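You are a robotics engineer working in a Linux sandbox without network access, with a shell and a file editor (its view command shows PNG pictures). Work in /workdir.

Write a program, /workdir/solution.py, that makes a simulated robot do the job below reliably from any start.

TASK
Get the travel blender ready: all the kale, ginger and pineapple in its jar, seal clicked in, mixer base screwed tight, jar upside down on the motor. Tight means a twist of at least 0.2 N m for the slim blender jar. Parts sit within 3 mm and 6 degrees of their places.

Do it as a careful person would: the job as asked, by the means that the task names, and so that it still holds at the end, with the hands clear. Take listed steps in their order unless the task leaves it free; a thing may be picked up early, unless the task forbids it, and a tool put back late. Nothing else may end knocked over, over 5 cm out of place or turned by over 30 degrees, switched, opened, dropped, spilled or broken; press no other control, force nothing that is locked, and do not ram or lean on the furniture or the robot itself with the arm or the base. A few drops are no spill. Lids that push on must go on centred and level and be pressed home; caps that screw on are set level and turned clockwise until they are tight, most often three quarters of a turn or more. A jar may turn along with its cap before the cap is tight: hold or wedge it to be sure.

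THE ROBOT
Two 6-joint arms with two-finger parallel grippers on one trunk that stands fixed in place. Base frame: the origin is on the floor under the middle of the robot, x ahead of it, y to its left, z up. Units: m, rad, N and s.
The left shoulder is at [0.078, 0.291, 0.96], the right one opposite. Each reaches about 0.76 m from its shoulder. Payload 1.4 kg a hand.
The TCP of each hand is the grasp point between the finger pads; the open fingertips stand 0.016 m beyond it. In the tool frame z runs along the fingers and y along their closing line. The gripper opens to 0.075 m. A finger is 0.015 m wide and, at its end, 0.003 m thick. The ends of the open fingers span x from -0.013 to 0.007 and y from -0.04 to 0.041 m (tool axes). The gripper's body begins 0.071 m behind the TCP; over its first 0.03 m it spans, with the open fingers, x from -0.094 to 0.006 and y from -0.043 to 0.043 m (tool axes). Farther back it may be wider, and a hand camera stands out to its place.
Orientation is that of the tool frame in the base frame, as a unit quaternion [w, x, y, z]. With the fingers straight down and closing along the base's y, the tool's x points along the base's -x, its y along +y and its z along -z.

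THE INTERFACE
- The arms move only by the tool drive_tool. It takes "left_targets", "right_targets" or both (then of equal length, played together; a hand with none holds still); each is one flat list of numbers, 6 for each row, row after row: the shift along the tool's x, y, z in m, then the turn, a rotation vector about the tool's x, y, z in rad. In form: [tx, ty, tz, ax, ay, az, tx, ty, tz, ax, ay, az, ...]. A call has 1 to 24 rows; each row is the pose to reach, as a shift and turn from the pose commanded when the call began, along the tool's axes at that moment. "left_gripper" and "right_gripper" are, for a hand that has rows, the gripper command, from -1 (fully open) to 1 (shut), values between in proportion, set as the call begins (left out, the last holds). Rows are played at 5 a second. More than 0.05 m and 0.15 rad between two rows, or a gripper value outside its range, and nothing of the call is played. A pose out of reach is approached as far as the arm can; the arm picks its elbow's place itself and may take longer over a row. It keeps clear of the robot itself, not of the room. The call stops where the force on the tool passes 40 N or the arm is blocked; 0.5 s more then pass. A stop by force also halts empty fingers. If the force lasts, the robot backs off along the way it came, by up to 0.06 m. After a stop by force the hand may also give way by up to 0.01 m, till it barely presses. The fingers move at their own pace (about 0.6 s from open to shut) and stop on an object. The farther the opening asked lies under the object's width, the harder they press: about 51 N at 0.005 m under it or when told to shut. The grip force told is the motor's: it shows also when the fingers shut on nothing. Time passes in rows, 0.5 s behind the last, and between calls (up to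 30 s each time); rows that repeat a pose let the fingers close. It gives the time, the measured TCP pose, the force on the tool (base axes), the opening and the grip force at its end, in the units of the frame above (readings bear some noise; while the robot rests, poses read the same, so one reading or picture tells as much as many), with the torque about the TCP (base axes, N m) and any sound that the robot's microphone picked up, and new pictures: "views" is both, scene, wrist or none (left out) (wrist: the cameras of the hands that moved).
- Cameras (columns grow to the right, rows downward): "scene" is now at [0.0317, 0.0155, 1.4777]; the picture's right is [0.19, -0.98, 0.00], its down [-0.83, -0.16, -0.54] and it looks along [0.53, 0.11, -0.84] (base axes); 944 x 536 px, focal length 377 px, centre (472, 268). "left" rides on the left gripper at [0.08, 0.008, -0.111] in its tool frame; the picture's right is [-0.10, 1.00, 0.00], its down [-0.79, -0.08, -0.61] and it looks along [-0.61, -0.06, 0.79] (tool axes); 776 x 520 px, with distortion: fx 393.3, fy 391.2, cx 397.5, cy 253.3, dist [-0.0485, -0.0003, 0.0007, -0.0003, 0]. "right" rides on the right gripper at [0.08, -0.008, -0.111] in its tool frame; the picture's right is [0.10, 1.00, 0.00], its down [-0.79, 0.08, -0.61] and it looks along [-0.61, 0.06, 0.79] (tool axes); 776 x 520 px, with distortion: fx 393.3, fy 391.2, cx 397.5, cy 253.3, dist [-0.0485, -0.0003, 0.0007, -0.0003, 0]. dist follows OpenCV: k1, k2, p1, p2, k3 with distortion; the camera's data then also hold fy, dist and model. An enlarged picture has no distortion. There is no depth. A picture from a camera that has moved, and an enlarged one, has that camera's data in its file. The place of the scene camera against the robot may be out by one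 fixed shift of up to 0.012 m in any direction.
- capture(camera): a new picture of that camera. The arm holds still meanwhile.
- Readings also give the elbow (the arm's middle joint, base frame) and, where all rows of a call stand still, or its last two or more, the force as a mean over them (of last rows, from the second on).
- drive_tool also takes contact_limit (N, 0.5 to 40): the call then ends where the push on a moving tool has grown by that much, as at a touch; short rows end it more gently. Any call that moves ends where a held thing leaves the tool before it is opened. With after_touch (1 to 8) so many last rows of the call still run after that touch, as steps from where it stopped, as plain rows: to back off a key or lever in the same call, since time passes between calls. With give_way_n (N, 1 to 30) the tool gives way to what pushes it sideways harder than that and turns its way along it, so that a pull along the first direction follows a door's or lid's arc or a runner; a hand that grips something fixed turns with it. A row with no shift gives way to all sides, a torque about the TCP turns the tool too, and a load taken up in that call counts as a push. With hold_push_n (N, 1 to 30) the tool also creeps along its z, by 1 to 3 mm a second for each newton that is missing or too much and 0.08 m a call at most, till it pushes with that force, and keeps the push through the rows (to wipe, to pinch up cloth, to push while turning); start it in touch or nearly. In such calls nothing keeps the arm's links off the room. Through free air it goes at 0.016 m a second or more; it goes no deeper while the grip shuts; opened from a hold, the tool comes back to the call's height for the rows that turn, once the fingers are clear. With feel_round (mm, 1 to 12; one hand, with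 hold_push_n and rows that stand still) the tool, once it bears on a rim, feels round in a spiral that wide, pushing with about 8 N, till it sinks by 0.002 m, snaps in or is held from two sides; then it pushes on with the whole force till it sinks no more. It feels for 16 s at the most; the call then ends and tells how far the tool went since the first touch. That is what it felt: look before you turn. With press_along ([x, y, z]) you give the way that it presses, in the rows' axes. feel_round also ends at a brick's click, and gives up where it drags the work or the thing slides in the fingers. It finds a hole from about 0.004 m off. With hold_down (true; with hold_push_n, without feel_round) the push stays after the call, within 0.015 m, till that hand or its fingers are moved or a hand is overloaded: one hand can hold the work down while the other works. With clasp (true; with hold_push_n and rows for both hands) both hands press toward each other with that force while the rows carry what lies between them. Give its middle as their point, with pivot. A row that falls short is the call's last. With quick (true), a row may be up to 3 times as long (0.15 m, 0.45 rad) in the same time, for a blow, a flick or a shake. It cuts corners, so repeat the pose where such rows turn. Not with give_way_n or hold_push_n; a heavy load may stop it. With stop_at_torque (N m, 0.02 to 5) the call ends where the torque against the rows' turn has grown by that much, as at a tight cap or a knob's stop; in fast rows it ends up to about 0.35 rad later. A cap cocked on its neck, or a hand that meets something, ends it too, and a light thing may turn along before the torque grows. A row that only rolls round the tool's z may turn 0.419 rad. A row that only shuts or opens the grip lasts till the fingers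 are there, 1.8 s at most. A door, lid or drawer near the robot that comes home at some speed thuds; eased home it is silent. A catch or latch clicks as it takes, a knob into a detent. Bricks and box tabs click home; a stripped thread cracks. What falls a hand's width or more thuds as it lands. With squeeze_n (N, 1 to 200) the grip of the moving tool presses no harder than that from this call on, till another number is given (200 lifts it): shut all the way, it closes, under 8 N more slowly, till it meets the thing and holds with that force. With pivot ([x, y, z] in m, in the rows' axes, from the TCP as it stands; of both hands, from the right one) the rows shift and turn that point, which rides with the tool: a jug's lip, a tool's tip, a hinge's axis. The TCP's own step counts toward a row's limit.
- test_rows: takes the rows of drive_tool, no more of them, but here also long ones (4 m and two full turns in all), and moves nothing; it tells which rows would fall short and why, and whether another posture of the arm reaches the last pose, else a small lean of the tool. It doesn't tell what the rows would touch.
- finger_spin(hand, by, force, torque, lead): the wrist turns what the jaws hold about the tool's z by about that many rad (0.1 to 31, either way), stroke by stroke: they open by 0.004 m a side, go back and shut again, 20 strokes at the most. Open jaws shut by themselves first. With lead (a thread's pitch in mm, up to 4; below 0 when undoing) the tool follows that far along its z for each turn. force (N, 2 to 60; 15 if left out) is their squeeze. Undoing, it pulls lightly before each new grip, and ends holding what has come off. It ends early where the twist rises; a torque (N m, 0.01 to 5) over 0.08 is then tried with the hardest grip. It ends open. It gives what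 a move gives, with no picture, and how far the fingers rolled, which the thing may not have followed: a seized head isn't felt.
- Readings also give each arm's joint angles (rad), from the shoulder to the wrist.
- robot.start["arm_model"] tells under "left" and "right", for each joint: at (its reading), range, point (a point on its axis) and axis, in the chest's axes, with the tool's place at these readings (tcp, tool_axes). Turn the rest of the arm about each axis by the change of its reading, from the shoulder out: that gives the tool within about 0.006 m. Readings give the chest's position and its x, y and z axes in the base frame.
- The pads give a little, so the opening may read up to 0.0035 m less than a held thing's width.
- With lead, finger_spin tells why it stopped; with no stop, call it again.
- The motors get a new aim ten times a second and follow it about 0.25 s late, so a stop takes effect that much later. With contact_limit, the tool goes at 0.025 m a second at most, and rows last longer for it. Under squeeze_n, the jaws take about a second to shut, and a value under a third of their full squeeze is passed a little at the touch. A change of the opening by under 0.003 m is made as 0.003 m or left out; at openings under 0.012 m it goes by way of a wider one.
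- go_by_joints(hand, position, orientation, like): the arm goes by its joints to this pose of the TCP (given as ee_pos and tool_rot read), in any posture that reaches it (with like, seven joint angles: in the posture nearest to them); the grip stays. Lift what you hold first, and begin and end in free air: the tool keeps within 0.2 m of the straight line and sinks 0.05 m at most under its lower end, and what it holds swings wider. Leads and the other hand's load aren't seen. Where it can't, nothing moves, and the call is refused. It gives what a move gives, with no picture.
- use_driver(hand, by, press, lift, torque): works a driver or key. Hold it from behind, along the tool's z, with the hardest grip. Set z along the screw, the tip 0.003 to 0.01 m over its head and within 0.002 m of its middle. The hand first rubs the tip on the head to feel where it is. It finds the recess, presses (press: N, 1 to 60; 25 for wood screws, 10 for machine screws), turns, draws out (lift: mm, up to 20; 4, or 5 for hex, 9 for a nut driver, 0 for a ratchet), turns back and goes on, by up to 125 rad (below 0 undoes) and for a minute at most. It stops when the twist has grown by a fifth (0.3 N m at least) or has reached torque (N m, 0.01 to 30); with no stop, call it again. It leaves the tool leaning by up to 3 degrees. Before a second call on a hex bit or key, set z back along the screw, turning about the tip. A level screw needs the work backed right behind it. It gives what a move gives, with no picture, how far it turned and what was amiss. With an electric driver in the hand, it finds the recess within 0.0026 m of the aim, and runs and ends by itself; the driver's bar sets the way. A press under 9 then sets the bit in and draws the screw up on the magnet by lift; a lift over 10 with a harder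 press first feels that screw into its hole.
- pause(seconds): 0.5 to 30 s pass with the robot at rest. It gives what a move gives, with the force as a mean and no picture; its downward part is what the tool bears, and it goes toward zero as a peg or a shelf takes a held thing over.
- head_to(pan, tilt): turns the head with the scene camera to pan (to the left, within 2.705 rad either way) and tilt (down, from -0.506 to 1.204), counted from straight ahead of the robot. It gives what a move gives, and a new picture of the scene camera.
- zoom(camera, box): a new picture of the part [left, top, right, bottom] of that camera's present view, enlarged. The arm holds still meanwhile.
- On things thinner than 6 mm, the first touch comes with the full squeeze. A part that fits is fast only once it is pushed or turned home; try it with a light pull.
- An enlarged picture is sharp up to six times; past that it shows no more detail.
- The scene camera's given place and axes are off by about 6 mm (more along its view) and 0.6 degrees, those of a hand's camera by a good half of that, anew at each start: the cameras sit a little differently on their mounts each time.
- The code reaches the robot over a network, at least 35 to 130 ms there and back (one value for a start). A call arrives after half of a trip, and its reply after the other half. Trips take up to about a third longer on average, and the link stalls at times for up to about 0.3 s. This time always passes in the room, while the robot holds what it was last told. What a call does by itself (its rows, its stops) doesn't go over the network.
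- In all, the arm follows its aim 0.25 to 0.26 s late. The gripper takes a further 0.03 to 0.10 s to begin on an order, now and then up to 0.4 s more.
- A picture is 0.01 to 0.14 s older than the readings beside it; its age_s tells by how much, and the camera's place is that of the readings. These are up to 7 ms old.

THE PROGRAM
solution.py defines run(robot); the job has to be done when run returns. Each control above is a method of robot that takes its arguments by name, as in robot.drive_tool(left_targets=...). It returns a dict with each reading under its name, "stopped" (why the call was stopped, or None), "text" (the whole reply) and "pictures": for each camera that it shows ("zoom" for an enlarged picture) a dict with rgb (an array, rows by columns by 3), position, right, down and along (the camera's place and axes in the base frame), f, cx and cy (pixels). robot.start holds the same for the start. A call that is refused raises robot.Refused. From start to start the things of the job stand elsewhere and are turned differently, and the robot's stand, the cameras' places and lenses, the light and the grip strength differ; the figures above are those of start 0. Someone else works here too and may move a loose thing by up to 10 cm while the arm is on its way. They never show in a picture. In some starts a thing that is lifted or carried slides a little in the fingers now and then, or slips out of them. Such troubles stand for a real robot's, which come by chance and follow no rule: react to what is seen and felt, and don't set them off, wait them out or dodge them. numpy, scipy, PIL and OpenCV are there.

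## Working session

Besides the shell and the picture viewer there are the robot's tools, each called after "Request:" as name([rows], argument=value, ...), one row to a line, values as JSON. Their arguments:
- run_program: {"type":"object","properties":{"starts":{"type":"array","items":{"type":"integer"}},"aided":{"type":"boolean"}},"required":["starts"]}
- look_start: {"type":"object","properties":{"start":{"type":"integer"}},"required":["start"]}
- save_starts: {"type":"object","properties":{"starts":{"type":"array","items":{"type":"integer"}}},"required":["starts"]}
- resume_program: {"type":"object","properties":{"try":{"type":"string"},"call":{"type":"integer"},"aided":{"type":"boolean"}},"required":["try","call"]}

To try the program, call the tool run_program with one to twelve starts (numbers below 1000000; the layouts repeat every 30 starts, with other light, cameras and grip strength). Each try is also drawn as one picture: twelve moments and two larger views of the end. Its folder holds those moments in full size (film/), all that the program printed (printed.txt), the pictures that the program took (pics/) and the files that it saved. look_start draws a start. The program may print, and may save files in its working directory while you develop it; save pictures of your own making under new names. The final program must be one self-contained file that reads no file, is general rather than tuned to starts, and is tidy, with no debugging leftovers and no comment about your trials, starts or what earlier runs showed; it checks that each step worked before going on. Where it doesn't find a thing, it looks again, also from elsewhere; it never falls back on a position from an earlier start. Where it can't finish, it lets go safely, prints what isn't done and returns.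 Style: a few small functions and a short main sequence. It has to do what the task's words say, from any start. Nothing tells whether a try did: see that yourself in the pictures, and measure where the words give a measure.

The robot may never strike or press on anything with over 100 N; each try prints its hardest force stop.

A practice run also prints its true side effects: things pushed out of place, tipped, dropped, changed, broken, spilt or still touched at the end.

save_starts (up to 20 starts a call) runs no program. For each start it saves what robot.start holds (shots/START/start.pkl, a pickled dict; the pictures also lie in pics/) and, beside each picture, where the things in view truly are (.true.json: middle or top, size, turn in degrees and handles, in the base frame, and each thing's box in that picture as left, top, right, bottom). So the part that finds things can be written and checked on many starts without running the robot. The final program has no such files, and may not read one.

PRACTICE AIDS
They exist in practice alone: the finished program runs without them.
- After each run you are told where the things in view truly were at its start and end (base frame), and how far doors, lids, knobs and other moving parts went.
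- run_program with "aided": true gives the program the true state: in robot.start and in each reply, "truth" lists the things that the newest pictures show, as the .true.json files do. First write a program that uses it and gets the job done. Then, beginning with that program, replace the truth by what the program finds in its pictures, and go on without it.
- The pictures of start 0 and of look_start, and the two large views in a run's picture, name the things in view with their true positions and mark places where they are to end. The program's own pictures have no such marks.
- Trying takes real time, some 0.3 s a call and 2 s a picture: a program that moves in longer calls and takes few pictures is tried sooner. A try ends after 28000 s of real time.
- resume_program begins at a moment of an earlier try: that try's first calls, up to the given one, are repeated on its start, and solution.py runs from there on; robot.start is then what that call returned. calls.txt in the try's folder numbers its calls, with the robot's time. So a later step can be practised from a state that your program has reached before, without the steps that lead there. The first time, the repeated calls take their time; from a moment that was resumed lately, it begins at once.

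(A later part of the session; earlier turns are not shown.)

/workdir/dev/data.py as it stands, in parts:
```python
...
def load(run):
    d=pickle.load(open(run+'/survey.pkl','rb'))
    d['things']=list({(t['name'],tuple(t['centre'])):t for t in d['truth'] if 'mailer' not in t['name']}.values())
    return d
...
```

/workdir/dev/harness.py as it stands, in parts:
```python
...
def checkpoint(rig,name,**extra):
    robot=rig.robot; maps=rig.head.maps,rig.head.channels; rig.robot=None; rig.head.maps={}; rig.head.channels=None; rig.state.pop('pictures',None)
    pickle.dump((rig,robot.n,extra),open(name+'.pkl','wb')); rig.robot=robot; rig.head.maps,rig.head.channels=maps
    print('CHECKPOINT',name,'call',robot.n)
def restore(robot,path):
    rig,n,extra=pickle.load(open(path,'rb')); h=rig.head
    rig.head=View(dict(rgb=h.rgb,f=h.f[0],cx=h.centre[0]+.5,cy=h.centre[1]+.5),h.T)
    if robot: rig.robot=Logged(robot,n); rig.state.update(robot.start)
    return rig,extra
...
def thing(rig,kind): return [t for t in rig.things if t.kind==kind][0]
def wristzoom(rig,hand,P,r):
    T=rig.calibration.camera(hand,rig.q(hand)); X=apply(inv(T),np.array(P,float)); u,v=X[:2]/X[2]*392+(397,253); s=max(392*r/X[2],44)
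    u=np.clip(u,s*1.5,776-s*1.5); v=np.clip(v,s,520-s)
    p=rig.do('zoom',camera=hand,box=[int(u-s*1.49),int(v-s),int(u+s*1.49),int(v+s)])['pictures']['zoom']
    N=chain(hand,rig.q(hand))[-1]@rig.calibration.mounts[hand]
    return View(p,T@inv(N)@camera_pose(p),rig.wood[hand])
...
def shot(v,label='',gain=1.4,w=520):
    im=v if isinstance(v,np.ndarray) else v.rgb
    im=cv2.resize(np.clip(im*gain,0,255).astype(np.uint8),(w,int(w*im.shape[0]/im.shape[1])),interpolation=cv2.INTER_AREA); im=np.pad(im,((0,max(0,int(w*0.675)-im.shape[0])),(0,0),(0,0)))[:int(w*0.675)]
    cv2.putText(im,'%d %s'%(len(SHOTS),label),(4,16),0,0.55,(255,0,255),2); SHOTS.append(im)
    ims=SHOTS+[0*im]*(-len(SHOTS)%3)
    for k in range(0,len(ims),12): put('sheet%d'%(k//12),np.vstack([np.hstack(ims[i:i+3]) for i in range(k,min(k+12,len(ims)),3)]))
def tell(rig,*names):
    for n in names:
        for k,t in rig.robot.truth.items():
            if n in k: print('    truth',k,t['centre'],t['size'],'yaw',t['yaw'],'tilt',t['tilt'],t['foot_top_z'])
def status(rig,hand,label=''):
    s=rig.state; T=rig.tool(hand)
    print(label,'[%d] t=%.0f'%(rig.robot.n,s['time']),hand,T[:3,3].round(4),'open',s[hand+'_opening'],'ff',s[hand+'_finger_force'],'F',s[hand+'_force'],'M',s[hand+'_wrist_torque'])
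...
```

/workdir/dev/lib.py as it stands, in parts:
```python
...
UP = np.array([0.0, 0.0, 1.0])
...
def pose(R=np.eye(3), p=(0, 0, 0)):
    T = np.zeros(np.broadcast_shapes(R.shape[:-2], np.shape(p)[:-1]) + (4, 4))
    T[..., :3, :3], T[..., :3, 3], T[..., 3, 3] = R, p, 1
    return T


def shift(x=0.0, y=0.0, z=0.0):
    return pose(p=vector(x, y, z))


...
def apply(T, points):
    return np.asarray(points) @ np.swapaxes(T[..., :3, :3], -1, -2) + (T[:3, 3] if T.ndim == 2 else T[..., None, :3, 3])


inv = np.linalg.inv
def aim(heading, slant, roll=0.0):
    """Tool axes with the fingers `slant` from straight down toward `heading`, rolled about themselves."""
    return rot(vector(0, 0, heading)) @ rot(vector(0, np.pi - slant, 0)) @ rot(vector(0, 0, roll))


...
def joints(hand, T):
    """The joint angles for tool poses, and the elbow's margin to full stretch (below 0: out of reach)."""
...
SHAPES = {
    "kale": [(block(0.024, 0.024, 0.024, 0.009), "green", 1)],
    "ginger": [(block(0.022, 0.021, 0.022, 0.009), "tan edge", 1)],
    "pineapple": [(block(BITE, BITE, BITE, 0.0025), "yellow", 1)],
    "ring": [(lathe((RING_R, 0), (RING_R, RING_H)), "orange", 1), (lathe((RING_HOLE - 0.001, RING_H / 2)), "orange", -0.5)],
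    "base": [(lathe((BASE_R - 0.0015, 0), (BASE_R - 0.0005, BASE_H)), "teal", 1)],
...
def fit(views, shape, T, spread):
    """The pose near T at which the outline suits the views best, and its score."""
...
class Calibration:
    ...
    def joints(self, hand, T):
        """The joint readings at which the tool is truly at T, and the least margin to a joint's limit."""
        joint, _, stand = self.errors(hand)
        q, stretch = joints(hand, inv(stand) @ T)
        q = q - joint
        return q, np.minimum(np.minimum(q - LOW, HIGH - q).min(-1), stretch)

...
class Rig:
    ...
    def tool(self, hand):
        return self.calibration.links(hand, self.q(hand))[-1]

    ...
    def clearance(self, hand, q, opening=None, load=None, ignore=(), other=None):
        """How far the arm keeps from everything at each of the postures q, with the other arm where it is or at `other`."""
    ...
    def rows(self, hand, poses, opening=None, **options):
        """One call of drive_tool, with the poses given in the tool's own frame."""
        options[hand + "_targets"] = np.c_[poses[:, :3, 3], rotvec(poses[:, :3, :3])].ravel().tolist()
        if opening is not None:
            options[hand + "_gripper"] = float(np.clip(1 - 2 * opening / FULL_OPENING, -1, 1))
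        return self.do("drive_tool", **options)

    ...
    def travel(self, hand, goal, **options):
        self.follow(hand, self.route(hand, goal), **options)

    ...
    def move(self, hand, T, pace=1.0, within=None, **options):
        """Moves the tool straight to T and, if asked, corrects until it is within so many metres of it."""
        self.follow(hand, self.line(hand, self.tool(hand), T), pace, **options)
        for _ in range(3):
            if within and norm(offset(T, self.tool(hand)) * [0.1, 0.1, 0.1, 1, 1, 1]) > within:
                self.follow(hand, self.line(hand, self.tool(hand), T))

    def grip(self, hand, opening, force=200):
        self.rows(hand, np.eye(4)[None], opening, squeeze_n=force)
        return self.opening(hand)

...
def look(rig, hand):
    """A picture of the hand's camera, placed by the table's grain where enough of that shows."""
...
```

Request:
resume_program(try="012_start62", call=44, aided=true)

```text
start 62: the program ran to its end; ended at 118 s after 33 calls; force stops 0; side effects: none; picture: runs/015_start62/film.png
truly, at the start (base frame, m): small mixer base middle [0.399, 0.115, 0.758], turned 58.0 degrees; pineapple cube middle [0.462, 0.303, 0.752], turned -144.0 degrees; pineapple cube middle [0.395, -0.006, 0.752], turned 71.0 degrees; pineapple cube middle [0.634, 0.114, 0.752], turned 177.0 degrees; ginger nub middle [0.555, -0.002, 0.751], turned 91.0 degrees; kale wad middle [0.264, 0.431, 0.752], turned -174.0 degrees; kale wad middle [0.272, 0.086, 0.752], turned 51.0 degrees; kale wad middle [0.376, 0.338, 0.752], turned -30.0 degrees; seal ring middle [0.532, -0.086, 0.757], turned -38.0 degrees; slim blender jar middle [0.597, 0.055, 0.817], turned 122.0 degrees; small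 chopping board middle [0.304, 0.255, 0.746], turned -45.0 degrees; travel blender motor middle [0.513, 0.173, 0.791], turned -45.0 degrees; drying rest middle [0.532, -0.086, 0.747], turned -38.0 degrees
truly, at the end (base frame, m): small mixer base middle [0.394, 0.119, 0.758], turned 59.0 degrees; pineapple cube middle [0.462, 0.303, 0.752], turned -144.0 degrees; pineapple cube middle [0.395, -0.006, 0.752], turned 71.0 degrees; pineapple cube middle [0.634, 0.114, 0.752], turned 177.0 degrees; ginger nub middle [0.555, -0.002, 0.751], turned 91.0 degrees; kale wad middle [0.264, 0.431, 0.752], turned -174.0 degrees; kale wad middle [0.272, 0.086, 0.752], turned 51.0 degrees; kale wad middle [0.376, 0.338, 0.752], turned -30.0 degrees; seal ring middle [0.396, 0.118, 0.772], turned -16.0 degrees; slim blender jar middle [0.597, 0.055, 0.817], turned 122.0 degrees
at ring [54] t=94 right [ 0.5103 -0.0647  0.7681] open 0.0179 ff 0.0 F [-5.6, -2.5, 5.8] M [-0.03, -0.06, -0.03]
shut [56] t=96 right [ 0.5124 -0.0661  0.768 ] open 0.0051 ff 11.4 F [-1.0, -0.5, 5.6] M [-0.02, -0.05, 0.0]
    truth seal ring [0.532, -0.089, 0.757] [0.054, 0.052, 0.004] yaw -44.0 tilt 1 [0.755, 0.76]
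up [58] t=98 right [ 0.5082 -0.0661  0.8127] open 0.0051 ff 11.6 F [-0.3, -0.4, 0.1] M [-0.01, -0.04, 0.01]
0.6515953 [-0.0178  0.0288 -0.0002 -0.0001 -0.0036 -0.0028]
    truth seal ring [0.527, -0.089, 0.8] [0.054, 0.052, 0.004] yaw -44.0 tilt 1 [0.797, 0.803]
CHECKPOINT ring call 59
tip [0.3773 0.1338 0.7741] [-0.0779  0.0625  0.995 ]
    truth seal ring [0.399, 0.113, 0.783] [0.054, 0.052, 0.004] yaw -17.0 tilt 6 [0.777, 0.789]
    truth small mixer base [0.399, 0.115, 0.758] [0.06, 0.06, 0.036] yaw 58.0 tilt 0 [0.74, 0.776]
at base [70] t=110 right [0.3716 0.1287 0.7884] open 0.0051 ff 12.0 F [0.1, 0.7, 0.6] M [-0.04, -0.03, -0.01]
    truth seal ring [0.4, 0.114, 0.778] [0.054, 0.052, 0.004] yaw -17.0 tilt 6 [0.773, 0.784]
    truth small mixer base [0.399, 0.115, 0.758] [0.06, 0.06, 0.036] yaw 58.0 tilt 0 [0.74, 0.776]
    truth seal ring [0.396, 0.118, 0.772] [0.054, 0.052, 0.004] yaw -16.0 tilt 16 [0.762, 0.783]
    truth small mixer base [0.394, 0.119, 0.758] [0.06, 0.06, 0.036] yaw 59.0 tilt 0 [0.74, 0.776]
    truth seal ring [0.396, 0.118, 0.772] [0.054, 0.052, 0.004] yaw -16.0 tilt 16 [0.762, 0.783]
    truth small mixer base [0.394, 0.119, 0.758] [0.06, 0.06, 0.036] yaw 59.0 tilt 0 [0.74, 0.776]
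CHECKPOINT dropped call 77
```

View /workdir/runs/015_start62/sheet0.png

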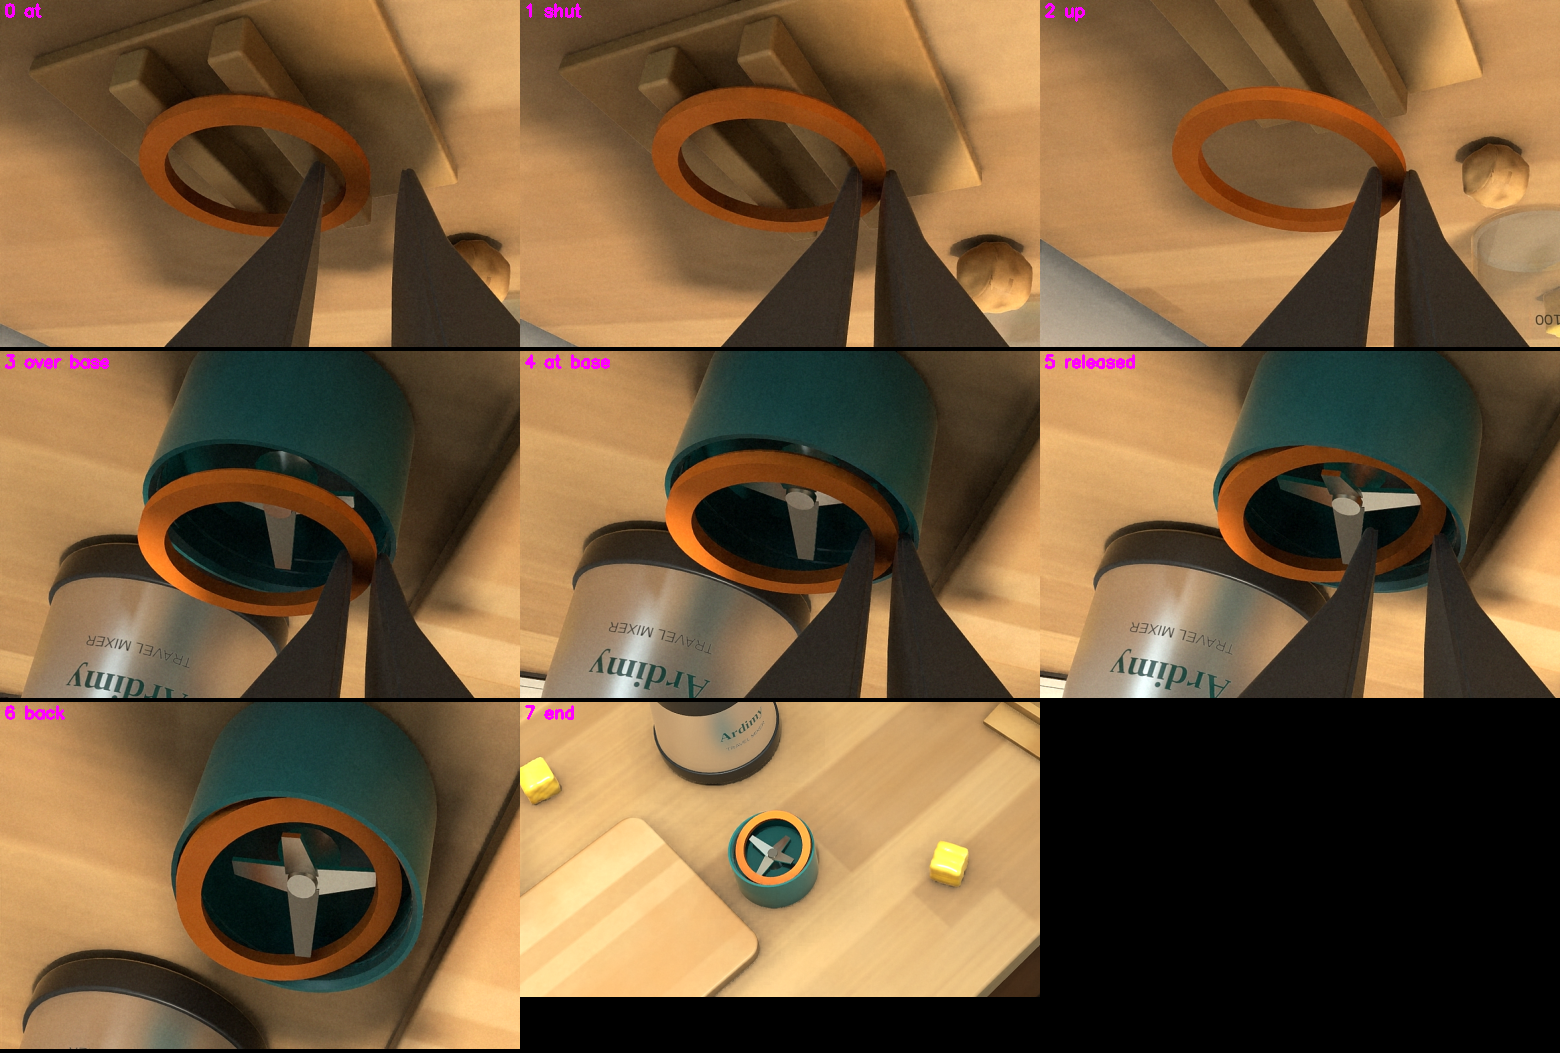

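```bash
cd /workdir; cat > solution.py <<'E'
import sys; sys.path.insert(0,'/workdir/dev')
from harness import *
def run(robot):
    rig,_=restore(robot,'/workdir/runs/015_start62/dropped.pkl')
    base=thing(rig,'base'); h='left'; base.T=shift(-0.005,0.004)@base.T
    R=aim(0.9-np.pi/2-0.0,0.0)
    top=lambda z,R=R: pose(R,base.at+[0,0,0.036+z])@shift(z=-0.016)
    q,m=rig.calibration.joints(h,top(0.05)); print(m)
    rig.travel(h,q,opening=0.066); v=look(rig,h); s,T=fit([v],SHAPES['base'],base.T,[0,0,0,.002,.002,0]); print(s,T[:3,3],base.at); base.T=T
    R=aim(-0.7+np.pi/2,0); print(rig.calibration.joints(h,top(0.05,R)))
    rig.move(h,top(0.02,R)); rig.move(h,top(0.001,R),0.4,0.0007); status(rig,h,'hover'); shot(wristzoom(rig,h,base.at+0.036*UP,0.04),'hover')
    rig.grip(h,0.048,5); shot(wristzoom(rig,h,base.at+0.036*UP,0.04),'tuck'); tell(rig,'seal','mixer')
    rig.move(h,top(0.04,R)); shot(wristzoom(rig,h,base.at+0.03*UP,0.04),'up'); tell(rig,'seal','mixer')
    checkpoint(rig,'tucked')
    for op in (0.042,0.038):
        rig.grip(h,op); rig.move(h,top(0.0,R),0.5,0.0007)
        r=rig.rows(h,np.tile(np.eye(4),(14,1,1)),hold_push_n=8); status(rig,h,'pressed %g'%op); print('depth',apply(inv(base.T)@rig.tool(h),[0,0,0.016]))
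        shot(wristzoom(rig,h,base.at+0.03*UP,0.04),'pressed'); tell(rig,'seal','mixer')
        r=rig.rows(h,np.tile(np.eye(4),(14,1,1)),hold_push_n=20); status(rig,h,'pressed %g'%op); print('depth',apply(inv(base.T)@rig.tool(h),[0,0,0.016]))
        shot(wristzoom(rig,h,base.at+0.03*UP,0.04),'pressed'); tell(rig,'seal','mixer')
        rig.move(h,top(0.04,R)); shot(wristzoom(rig,h,base.at+0.03*UP,0.04),'up'); tell(rig,'seal','mixer')
E
```

```text
(no output)
```

Request:
resume_program(try="015_start62", call=77, aided=true)

```text
start 62: the program ran to its end; ended at 160 s after 34 calls; force stops 0; side effects: none; picture: runs/016_start62/film.png
truly, at the start (base frame, m): small mixer base middle [0.399, 0.115, 0.758], turned 58.0 degrees; pineapple cube middle [0.462, 0.303, 0.752], turned -144.0 degrees; pineapple cube middle [0.395, -0.006, 0.752], turned 71.0 degrees; pineapple cube middle [0.634, 0.114, 0.752], turned 177.0 degrees; ginger nub middle [0.555, -0.002, 0.751], turned 91.0 degrees; kale wad middle [0.264, 0.431, 0.752], turned -174.0 degrees; kale wad middle [0.272, 0.086, 0.752], turned 51.0 degrees; kale wad middle [0.376, 0.338, 0.752], turned -30.0 degrees; seal ring middle [0.532, -0.086, 0.757], turned -38.0 degrees; slim blender jar middle [0.597, 0.055, 0.817], turned 122.0 degrees; small chopping board middle [0.304, 0.255, 0.746], turned -45.0 degrees; travel blender motor middle [0.513, 0.173, 0.791], turned -45.0 degrees; drying rest middle [0.532, -0.086, 0.747], turned -38.0 degrees
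truly, at the end (base frame, m): small mixer base middle [0.394, 0.119, 0.758], turned 59.0 degrees; pineapple cube middle [0.462, 0.303, 0.752], turned -144.0 degrees; pineapple cube middle [0.395, -0.006, 0.752], turned 71.0 degrees; pineapple cube middle [0.634, 0.114, 0.752], turned 177.0 degrees; ginger nub middle [0.555, -0.002, 0.751], turned 91.0 degrees; kale wad middle [0.272, 0.086, 0.752], turned 51.0 degrees; kale wad middle [0.376, 0.338, 0.752], turned -30.0 degrees; seal ring middle [0.394, 0.119, 0.761], turned -14.0 degrees; slim blender jar middle [0.597, 0.055, 0.817], turned 122.0 degrees; travel blender motor middle [0.513, 0.173, 0.791], turned -45.0 degrees; small chopping board middle [0.304, 0.255, 0.746], turned -45.0 degrees; drying rest middle [0.533, -0.086, 0.747], turned -38.0 degrees; leaflet middle [0.706, 0.366, 0.873], turned -31.0 degrees; ginger shot pack middle [0.209, 0.513, 0.758], turned 43.0 degrees
0.585480612461709
0.41214037 [0.3875 0.1208 0.74  ] [0.3884 0.1197 0.74  ]
(array([0.4049, 0.5236, 1.7016, 0.8736, 1.5868, 1.2486]), np.float64(0.6623938896878069))
hover [84] t=131 left [0.3879 0.1198 0.7937] open 0.0659 ff 0.1 F [-1.4, 0.8, 0.2] M [0.0, -0.02, 0.01]
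    truth seal ring [0.394, 0.119, 0.761] [0.054, 0.052, 0.004] yaw -14.0 tilt 0 [0.759, 0.763]
    truth small mixer base [0.394, 0.119, 0.758] [0.06, 0.06, 0.036] yaw 59.0 tilt 0 [0.74, 0.776]
    truth seal ring [0.394, 0.119, 0.761] [0.054, 0.052, 0.004] yaw -14.0 tilt 0 [0.759, 0.763]
    truth small mixer base [0.394, 0.119, 0.758] [0.06, 0.06, 0.036] yaw 59.0 tilt 0 [0.74, 0.776]
CHECKPOINT tucked call 89
pressed 0.042 [95] t=142 left [0.3876 0.1213 0.7882] open 0.0416 ff 0.0 F [-4.5, 1.6, 9.6] M [0.25, -0.93, 0.18]
depth [0.0001 0.0004 0.0322]
    truth seal ring [0.394, 0.119, 0.761] [0.054, 0.052, 0.004] yaw -14.0 tilt 0 [0.759, 0.763]
    truth small mixer base [0.394, 0.119, 0.758] [0.06, 0.06, 0.036] yaw 59.0 tilt 0 [0.74, 0.776]
pressed 0.042 [97] t=146 left [0.3881 0.1218 0.7867] open 0.0413 ff 0.1 F [-7.8, 1.6, 20.3] M [0.64, -2.03, 0.33]
depth [0.0008 0.0008 0.0307]
    truth seal ring [0.394, 0.119, 0.761] [0.054, 0.052, 0.004] yaw -14.0 tilt 0 [0.759, 0.763]
    truth small mixer base [0.394, 0.119, 0.758] [0.06, 0.06, 0.036] yaw 59.0 tilt 0 [0.74, 0.776]
    truth seal ring [0.394, 0.119, 0.761] [0.054, 0.052, 0.004] yaw -14.0 tilt 0 [0.759, 0.763]
    truth small mixer base [0.394, 0.119, 0.758] [0.06, 0.06, 0.036] yaw 59.0 tilt 0 [0.74, 0.776]
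pressed 0.038 [106] t=155 left [0.3881 0.1214 0.7884] open 0.0378 ff 0.0 F [-2.7, -0.1, 8.4] M [0.3, -0.86, 0.17]
depth [0.0008 0.0004 0.0324]
    truth seal ring [0.394, 0.119, 0.761] [0.054, 0.052, 0.004] yaw -14.0 tilt 0 [0.759, 0.763]
    truth small mixer base [0.394, 0.119, 0.758] [0.06, 0.06, 0.036] yaw 59.0 tilt 0 [0.74, 0.776]
pressed 0.038 [108] t=159 left [0.3884 0.1219 0.7858] open 0.0374 ff 0.1 F [-9.1, 0.9, 20.0] M [0.72, -2.15, 0.33]
depth [0.0013 0.0009 0.0298]
    truth seal ring [0.394, 0.119, 0.761] [0.054, 0.052, 0.004] yaw -14.0 tilt 0 [0.759, 0.763]
    truth small mixer base [0.394, 0.119, 0.758] [0.06, 0.06, 0.036] yaw 59.0 tilt 0 [0.74, 0.776]
    truth seal ring [0.394, 0.119, 0.761] [0.054, 0.052, 0.004] yaw -14.0 tilt 0 [0.759, 0.763]
    truth small mixer base [0.394, 0.119, 0.758] [0.06, 0.06, 0.036] yaw 59.0 tilt 0 [0.74, 0.776]
```

View /workdir/runs/016_start62/sheet0.png

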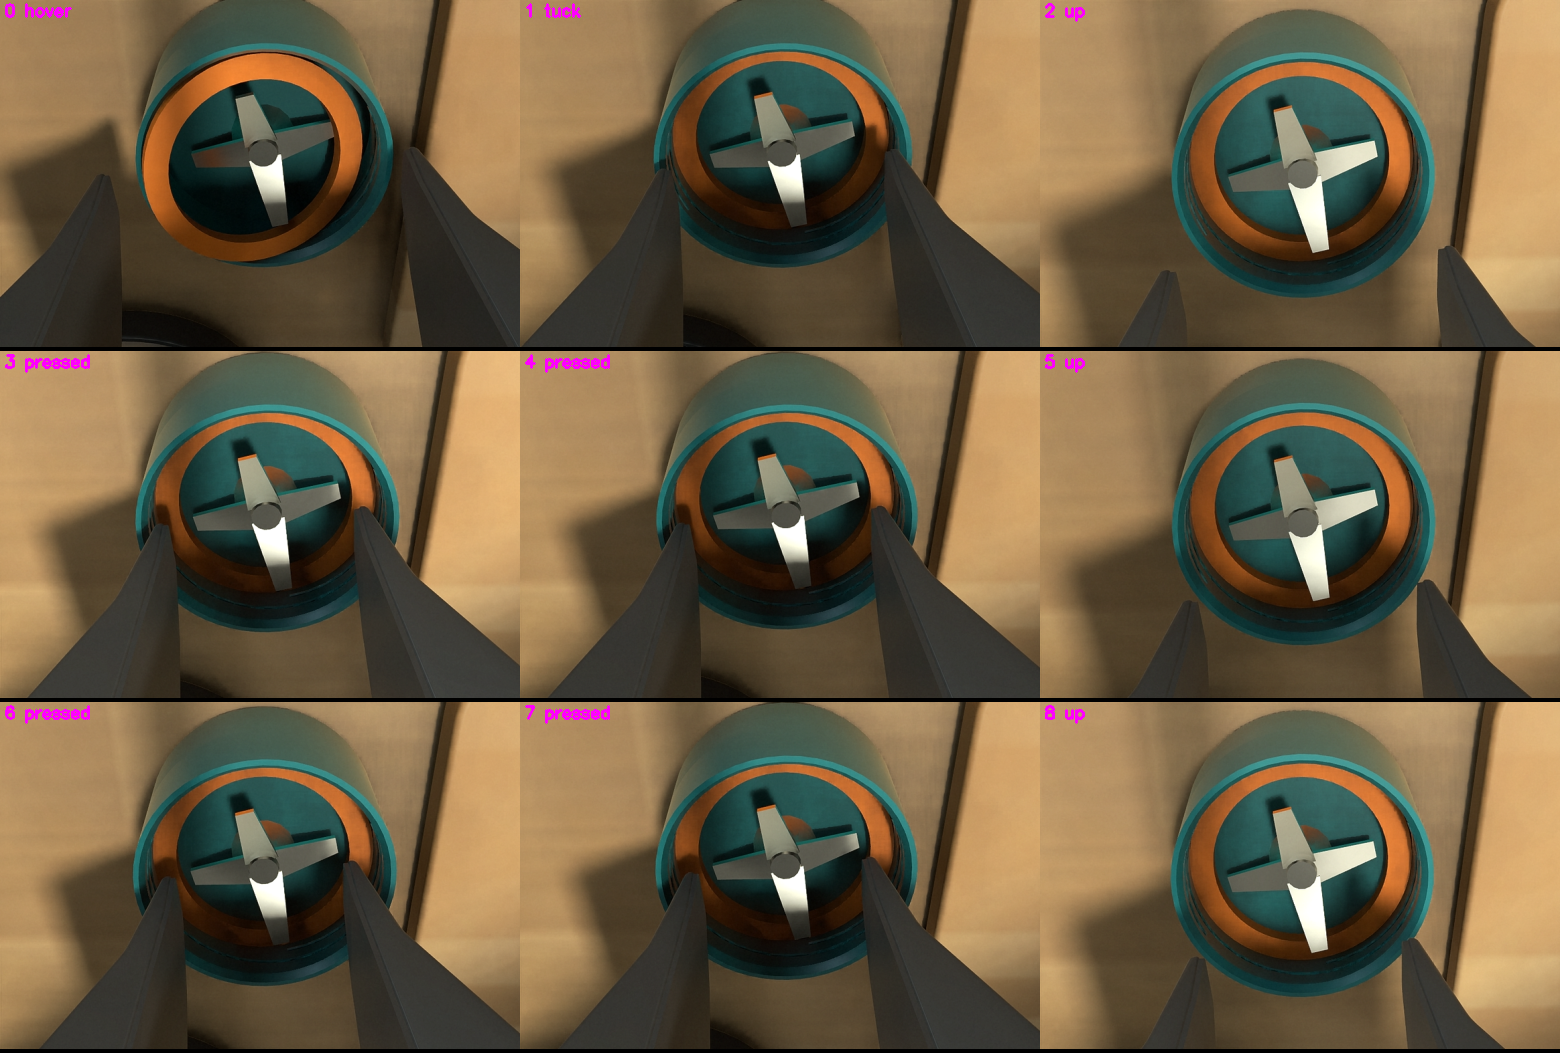

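```bash
cd /workdir; cat > solution.py <<'E'
import sys; sys.path.insert(0,'/workdir/dev')
from harness import *
def run(robot):
    rig,_=restore(robot,'/workdir/runs/016_start62/tucked.pkl')
    base=thing(rig,'base'); h='left'
    R=aim(-0.67,0.0)
    top=lambda z: pose(R,base.at+[0,0,0.036+z])@shift(z=-0.016)
    print(rig.clearance(h,rig.calibration.joints(h,top(-0.015))[0],0.04,ignore=[base]))
    rig.move(h,top(0.04))
    for op in (0.040,):
        rig.grip(h,op); rig.move(h,top(0.0),0.5,0.0007)
        for F in (5,10,15,20,28):
            r=rig.rows(h,np.tile(np.eye(4),(12,1,1)),hold_push_n=F); status(rig,h,'pressed %g'%F); print('depth',apply(inv(base.T)@rig.tool(h),[0,0,0.016]))
            shot(wristzoom(rig,h,base.at+0.03*UP,0.04),'pressed'); tell(rig,'seal')
        rig.move(h,top(0.04)); shot(wristzoom(rig,h,base.at+0.03*UP,0.04),'up'); tell(rig,'seal','mixer')
    checkpoint(rig,'pressed')
E
```

```text
(no output)
```

Request:
resume_program(try="016_start62", call=89, aided=true)

```text
start 62: the program ran to its end; ended at 160 s after 18 calls; force stops 0; side effects: none; picture: runs/017_start62/film.png
truly, at the start (base frame, m): small mixer base middle [0.399, 0.115, 0.758], turned 58.0 degrees; pineapple cube middle [0.462, 0.303, 0.752], turned -144.0 degrees; pineapple cube middle [0.395, -0.006, 0.752], turned 71.0 degrees; pineapple cube middle [0.634, 0.114, 0.752], turned 177.0 degrees; ginger nub middle [0.555, -0.002, 0.751], turned 91.0 degrees; kale wad middle [0.264, 0.431, 0.752], turned -174.0 degrees; kale wad middle [0.272, 0.086, 0.752], turned 51.0 degrees; kale wad middle [0.376, 0.338, 0.752], turned -30.0 degrees; seal ring middle [0.532, -0.086, 0.757], turned -38.0 degrees; slim blender jar middle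 [0.597, 0.055, 0.817], turned 122.0 degrees; small chopping board middle [0.304, 0.255, 0.746], turned -45.0 degrees; travel blender motor middle [0.513, 0.173, 0.791], turned -45.0 degrees; drying rest middle [0.532, -0.086, 0.747], turned -38.0 degrees
truly, at the end (base frame, m): small mixer base middle [0.394, 0.12, 0.758], turned 59.0 degrees; pineapple cube middle [0.462, 0.303, 0.752], turned -144.0 degrees; pineapple cube middle [0.395, -0.006, 0.752], turned 71.0 degrees; ginger nub middle [0.555, -0.002, 0.751], turned 91.0 degrees; kale wad middle [0.272, 0.086, 0.752], turned 51.0 degrees; kale wad middle [0.376, 0.338, 0.752], turned -30.0 degrees; seal ring middle [0.395, 0.12, 0.761], turned -14.0 degrees; slim blender jar middle [0.597, 0.055, 0.817], turned 122.0 degrees; travel blender motor middle [0.513, 0.173, 0.791], turned -45.0 degrees; small chopping board middle [0.304, 0.255, 0.746], turned -45.0 degrees; drying rest middle [0.533, -0.086, 0.747], turned -38.0 degrees; leaflet middle [0.706, 0.366, 0.873], turned -31.0 degrees; ginger shot pack middle [0.209, 0.513, 0.758], turned 43.0 degrees
0.008918516562068433
pressed 5 [96] t=146 left [0.3878 0.1203 0.7776] open 0.0397 ff 0.0 F [-0.5, 1.0, 6.7] M [-0.08, -0.1, 0.02]
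depth [ 0.0001 -0.0006  0.0216]
    truth seal ring [0.395, 0.119, 0.761] [0.054, 0.052, 0.004] yaw -14.0 tilt 0 [0.759, 0.763]
pressed 10 [98] t=149 left [0.3872 0.1206 0.7762] open 0.0397 ff 0.1 F [-1.0, 0.7, 9.7] M [-0.09, -0.12, 0.02]
depth [-0.0004 -0.      0.0202]
    truth seal ring [0.395, 0.119, 0.761] [0.054, 0.052, 0.004] yaw -14.0 tilt 0 [0.759, 0.763]
pressed 15 [100] t=152 left [0.387  0.1207 0.7759] open 0.0394 ff 0.0 F [1.1, -0.1, 14.6] M [-0.14, -0.16, 0.02]
depth [-0.0005  0.0001  0.0199]
    truth seal ring [0.395, 0.119, 0.761] [0.054, 0.052, 0.004] yaw -14.0 tilt 0 [0.759, 0.763]
pressed 20 [102] t=155 left [0.3865 0.1212 0.7744] open 0.0394 ff 0.1 F [0.4, 1.5, 18.7] M [-0.12, -0.22, 0.02]
depth [-0.0009  0.0009  0.0184]
    truth seal ring [0.395, 0.119, 0.761] [0.054, 0.052, 0.004] yaw -14.0 tilt 0 [0.759, 0.763]
pressed 28 [104] t=158 left [0.3851 0.1224 0.7729] open 0.039 ff 0.1 F [-0.2, -0.9, 27.0] M [-0.21, -0.34, 0.01]
depth [-0.002   0.0026  0.0169]
    truth seal ring [0.395, 0.119, 0.761] [0.054, 0.052, 0.004] yaw -14.0 tilt 0 [0.759, 0.763]
    truth seal ring [0.395, 0.12, 0.761] [0.054, 0.052, 0.004] yaw -14.0 tilt 0 [0.759, 0.763]
    truth small mixer base [0.394, 0.12, 0.758] [0.06, 0.06, 0.036] yaw 59.0 tilt 0 [0.74, 0.776]
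CHECKPOINT pressed call 107
```

View /workdir/runs/017_start62/sheet0.png

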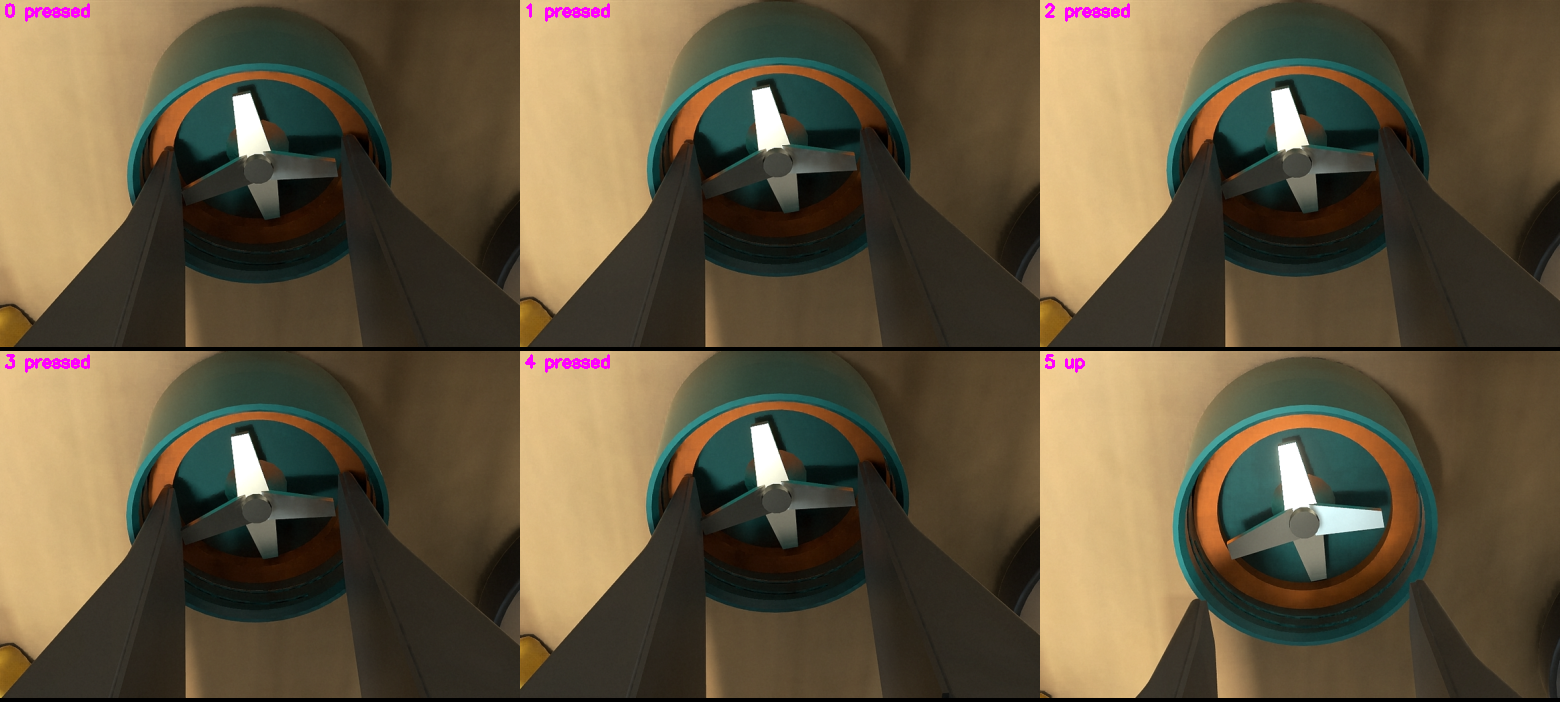

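```bash
cd /workdir; cat > solution.py <<'E'
import sys; sys.path.insert(0,'/workdir/dev')
from harness import *
def run(robot):
    rig,_=restore(robot,'/workdir/runs/016_start62/tucked.pkl')
    base=thing(rig,'base'); h='left'
    R=aim(-0.67,0.0)
    top=lambda z: pose(R,base.at+[0,0,0.036+z])@shift(z=-0.016)
    rig.move(h,top(0.04))
    for op in (0.037,0.042,0.034):
        rig.grip(h,op); rig.move(h,top(0.0),0.5,0.0007)
        for F in (6,28):
            r=rig.rows(h,np.tile(np.eye(4),(20,1,1)),hold_push_n=F); status(rig,h,'pressed %g'%F); print('depth',apply(inv(base.T)@rig.tool(h),[0,0,0.016]))
            if op==0.037 and F==28: print(r['text'],list(r))
            shot(wristzoom(rig,h,apply(rig.tool(h),[0,0,0.016]),0.025),'pressed',2); tell(rig,'seal')
        rig.move(h,top(0.04)); shot(wristzoom(rig,h,base.at+0.03*UP,0.03),'up'); tell(rig,'seal')
E
```

```text
(no output)
```

Request:
resume_program(try="016_start62", call=89, aided=true)

```text
start 62: the program ran to its end; ended at 184 s after 34 calls; force stops 0; side effects: none; picture: runs/018_start62/film.png
truly, at the start (base frame, m): small mixer base middle [0.399, 0.115, 0.758], turned 58.0 degrees; pineapple cube middle [0.462, 0.303, 0.752], turned -144.0 degrees; pineapple cube middle [0.395, -0.006, 0.752], turned 71.0 degrees; pineapple cube middle [0.634, 0.114, 0.752], turned 177.0 degrees; ginger nub middle [0.555, -0.002, 0.751], turned 91.0 degrees; kale wad middle [0.264, 0.431, 0.752], turned -174.0 degrees; kale wad middle [0.272, 0.086, 0.752], turned 51.0 degrees; kale wad middle [0.376, 0.338, 0.752], turned -30.0 degrees; seal ring middle [0.532, -0.086, 0.757], turned -38.0 degrees; slim blender jar middle [0.597, 0.055, 0.817], turned 122.0 degrees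; small chopping board middle [0.304, 0.255, 0.746], turned -45.0 degrees; travel blender motor middle [0.513, 0.173, 0.791], turned -45.0 degrees; drying rest middle [0.532, -0.086, 0.747], turned -38.0 degrees
truly, at the end (base frame, m): small mixer base middle [0.395, 0.121, 0.758], turned 59.0 degrees; pineapple cube middle [0.462, 0.303, 0.752], turned -144.0 degrees; pineapple cube middle [0.395, -0.006, 0.752], turned 71.0 degrees; pineapple cube middle [0.634, 0.114, 0.752], turned 177.0 degrees; ginger nub middle [0.555, -0.002, 0.751], turned 91.0 degrees; kale wad middle [0.264, 0.431, 0.752], turned -174.0 degrees; kale wad middle [0.272, 0.086, 0.752], turned 51.0 degrees; kale wad middle [0.376, 0.338, 0.752], turned -30.0 degrees; seal ring middle [0.395, 0.121, 0.761], turned -14.0 degrees; slim blender jar middle [0.597, 0.055, 0.817], turned 122.0 degrees; travel blender motor middle [0.513, 0.173, 0.791], turned -45.0 degrees; small chopping board middle [0.304, 0.255, 0.746], turned -45.0 degrees; drying rest middle [0.533, -0.086, 0.747], turned -38.0 degrees; leaflet middle [0.706, 0.366, 0.873], turned -31.0 degrees; ginger shot pack middle [0.209, 0.513, 0.758], turned 43.0 degrees
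g: 0.0368
left_finger_force: 0.0
left_joint angles: [0.539, 0.771, 0.0, 1.593, 0.756, 1.588, -0.161]
left_elbow: [0.235, 0.195, 1.1488]
right_ee_pos: [0.3067, -0.3032, 1.3084]
right_tool_rot: [0.795, 0.005, 0.606, -0.002]
right_force: [0.4, 0.5, 0.0]
right_mean force: [0.07, 0.3, -0.06]
right_wrist_torque: [0.0, 0.03, 0.02]
right_opening: 0.0131
right_finger_force: 0.0
right_joint angles: [-0.019, -0.908, 0.0, 2.009, 0.201, 1.564, 0.007]
right_elbow: [-0.1279, -0.2969, 1.1229]
left joints allow a turn about the tool's z of: [1.92, -2.269]
chest position: [-0.0003, -0.0001, 0.9601]
chest axes: [[1.0, 0.0, 0.0004], [0.0, 1.0, 0.0001], [-0.0004, -0.0001, 1.0]]
head pan, tilt: [0.0, 1.002] ['stopped', 'text', 'time', 'left_ee_pos', 'left_tool_rot', 'left_force', 'left_mean force', 'left_wrist_torque', 'left_opening', 'left_finger_force', 'left_joint angles', 'left_elbow', 'right_ee_pos', 'right_tool_rot', 'right_force', 'right_mean force', 'right_wrist_torque', 'right_opening', 'right_finger_force', 'right_joint angles', 'right_elbow', "left joints allow a turn about the tool's z of", 'chest position', 'chest axes', 'head pan, tilt', 'truth', 'pictures']
    truth seal ring [0.394, 0.119, 0.761] [0.054, 0.052, 0.004] yaw -14.0 tilt 0 [0.759, 0.763]
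    truth seal ring [0.394, 0.119, 0.761] [0.054, 0.052, 0.004] yaw -15.0 tilt 0 [0.759, 0.763]
pressed 6 [107] t=163 left [0.3874 0.1213 0.7781] open 0.0419 ff 0.1 F [0.0, 0.3, 6.8] M [-0.1, 0.01, 0.02]
depth [0.     0.0006 0.0221]
    truth seal ring [0.395, 0.12, 0.761] [0.054, 0.052, 0.004] yaw -15.0 tilt 0 [0.759, 0.763]
pressed 28 [109] t=167 left [0.3854 0.1237 0.7738] open 0.041 ff 0.1 F [0.9, -1.0, 27.5] M [-0.3, -0.11, 0.01]
depth [-0.0013  0.0038  0.0178]
    truth seal ring [0.395, 0.12, 0.761] [0.054, 0.052, 0.004] yaw -15.0 tilt 0 [0.759, 0.763]
    truth seal ring [0.395, 0.12, 0.761] [0.054, 0.052, 0.004] yaw -14.0 tilt 0 [0.759, 0.763]
pressed 6 [118] t=178 left [0.3872 0.1209 0.7868] open 0.0342 ff 0.6 F [0.4, 0.0, 7.6] M [0.06, -0.09, 0.01]
depth [-0.0002  0.0003  0.0308]
    truth seal ring [0.395, 0.12, 0.761] [0.054, 0.052, 0.004] yaw -14.0 tilt 0 [0.759, 0.763]
pressed 28 [120] t=183 left [0.3855 0.1244 0.7829] open 0.0342 ff 0.9 F [-0.7, -2.1, 27.9] M [0.39, -0.18, -0.01]
depth [-0.0009  0.0045  0.0269]
    truth seal ring [0.395, 0.121, 0.761] [0.054, 0.052, 0.004] yaw -14.0 tilt 1 [0.759, 0.764]
    truth seal ring [0.395, 0.121, 0.761] [0.054, 0.052, 0.004] yaw -14.0 tilt 0 [0.759, 0.763]
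```

View /workdir/runs/018_start62/sheet0.png

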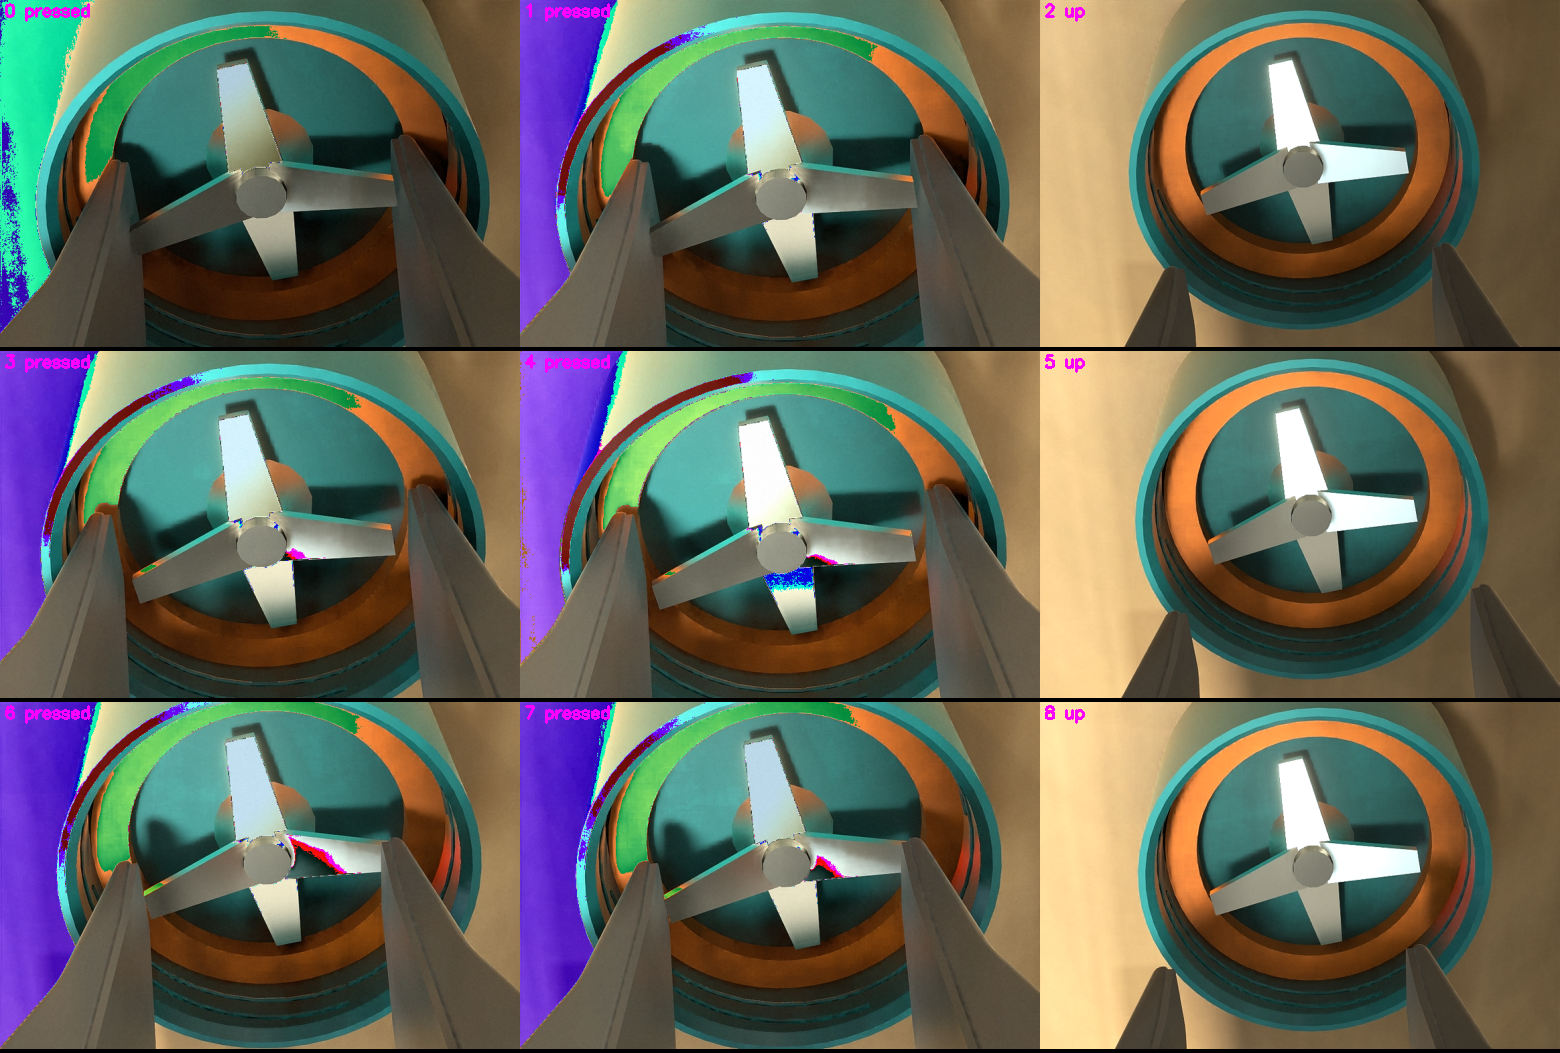

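```bash
cd /workdir; head -14 runs/018_start62/printed.txt | cut -c1-200; grep -il "click\|sound" runs/01[5678]_start62/*.txt; ls start0 start0/pics; sed -i 's/np.clip(im\*gain,0,255)/np.clip(im*float(gain),0,255)/' dev/harness.py; python3 - <<'E'
import json
print(json.dumps([t for t in json.load(open('/workdir/shots/0/pics/000_scene.true.json')) if 'mailer' not in str(t) ][:3])[:1500])
E
grep -l . runs/018_start62/film/* | head -20
```

```text
pressed 6 [96] t=147 left [0.3873 0.1205 0.776 ] open 0.0368 ff 0.1 F [-1.8, 0.5, 6.9] M [-0.06, -0.06, 0.0]
depth [-0.0003 -0.0001  0.02  ]
    truth seal ring [0.394, 0.119, 0.761] [0.054, 0.052, 0.004] yaw -14.0 tilt 0 [0.759, 0.763]
pressed 28 [98] t=152 left [0.3851 0.1216 0.7726] open 0.0368 ff 0.0 F [-0.5, 0.5, 27.6] M [-0.25, -0.25, -0.01]
depth [-0.0023  0.0018  0.0166]
time: 152.1
left_ee_pos: [0.3915, 0.1131, 0.7754]
left_tool_rot: [0.011, 0.343, 0.939, 0.006]
left_force: [-0.5, 0.5, 27.6]
left_mean force: [-0.29, -0.09, 26.62]
left_wrist_torque: [-0.25, -0.25, -0.01]
left_opening: 0.0368
left_finger_force: 0.0
left_joint angles: [0.539, 0.771, 0.0, 1.593, 0.756, 1.588, -0.161]
start0:
pics

start0/pics:
000_left.json
000_left.png
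000_right.json
000_right.png
000_scene.json
000_scene.png
["time_s", "things"]
runs/018_start62/film/00_134s.png
runs/018_start62/film/01_141s.png
runs/018_start62/film/02_141s.png
runs/018_start62/film/03_152s.png
runs/018_start62/film/04_152s.png
runs/018_start62/film/05_163s.png
runs/018_start62/film/06_163s.png
runs/018_start62/film/07_172s.png
runs/018_start62/film/08_172s.png
runs/018_start62/film/09_183s.png
runs/018_start62/film/10_183s.png
runs/018_start62/film/11_184s.png
```

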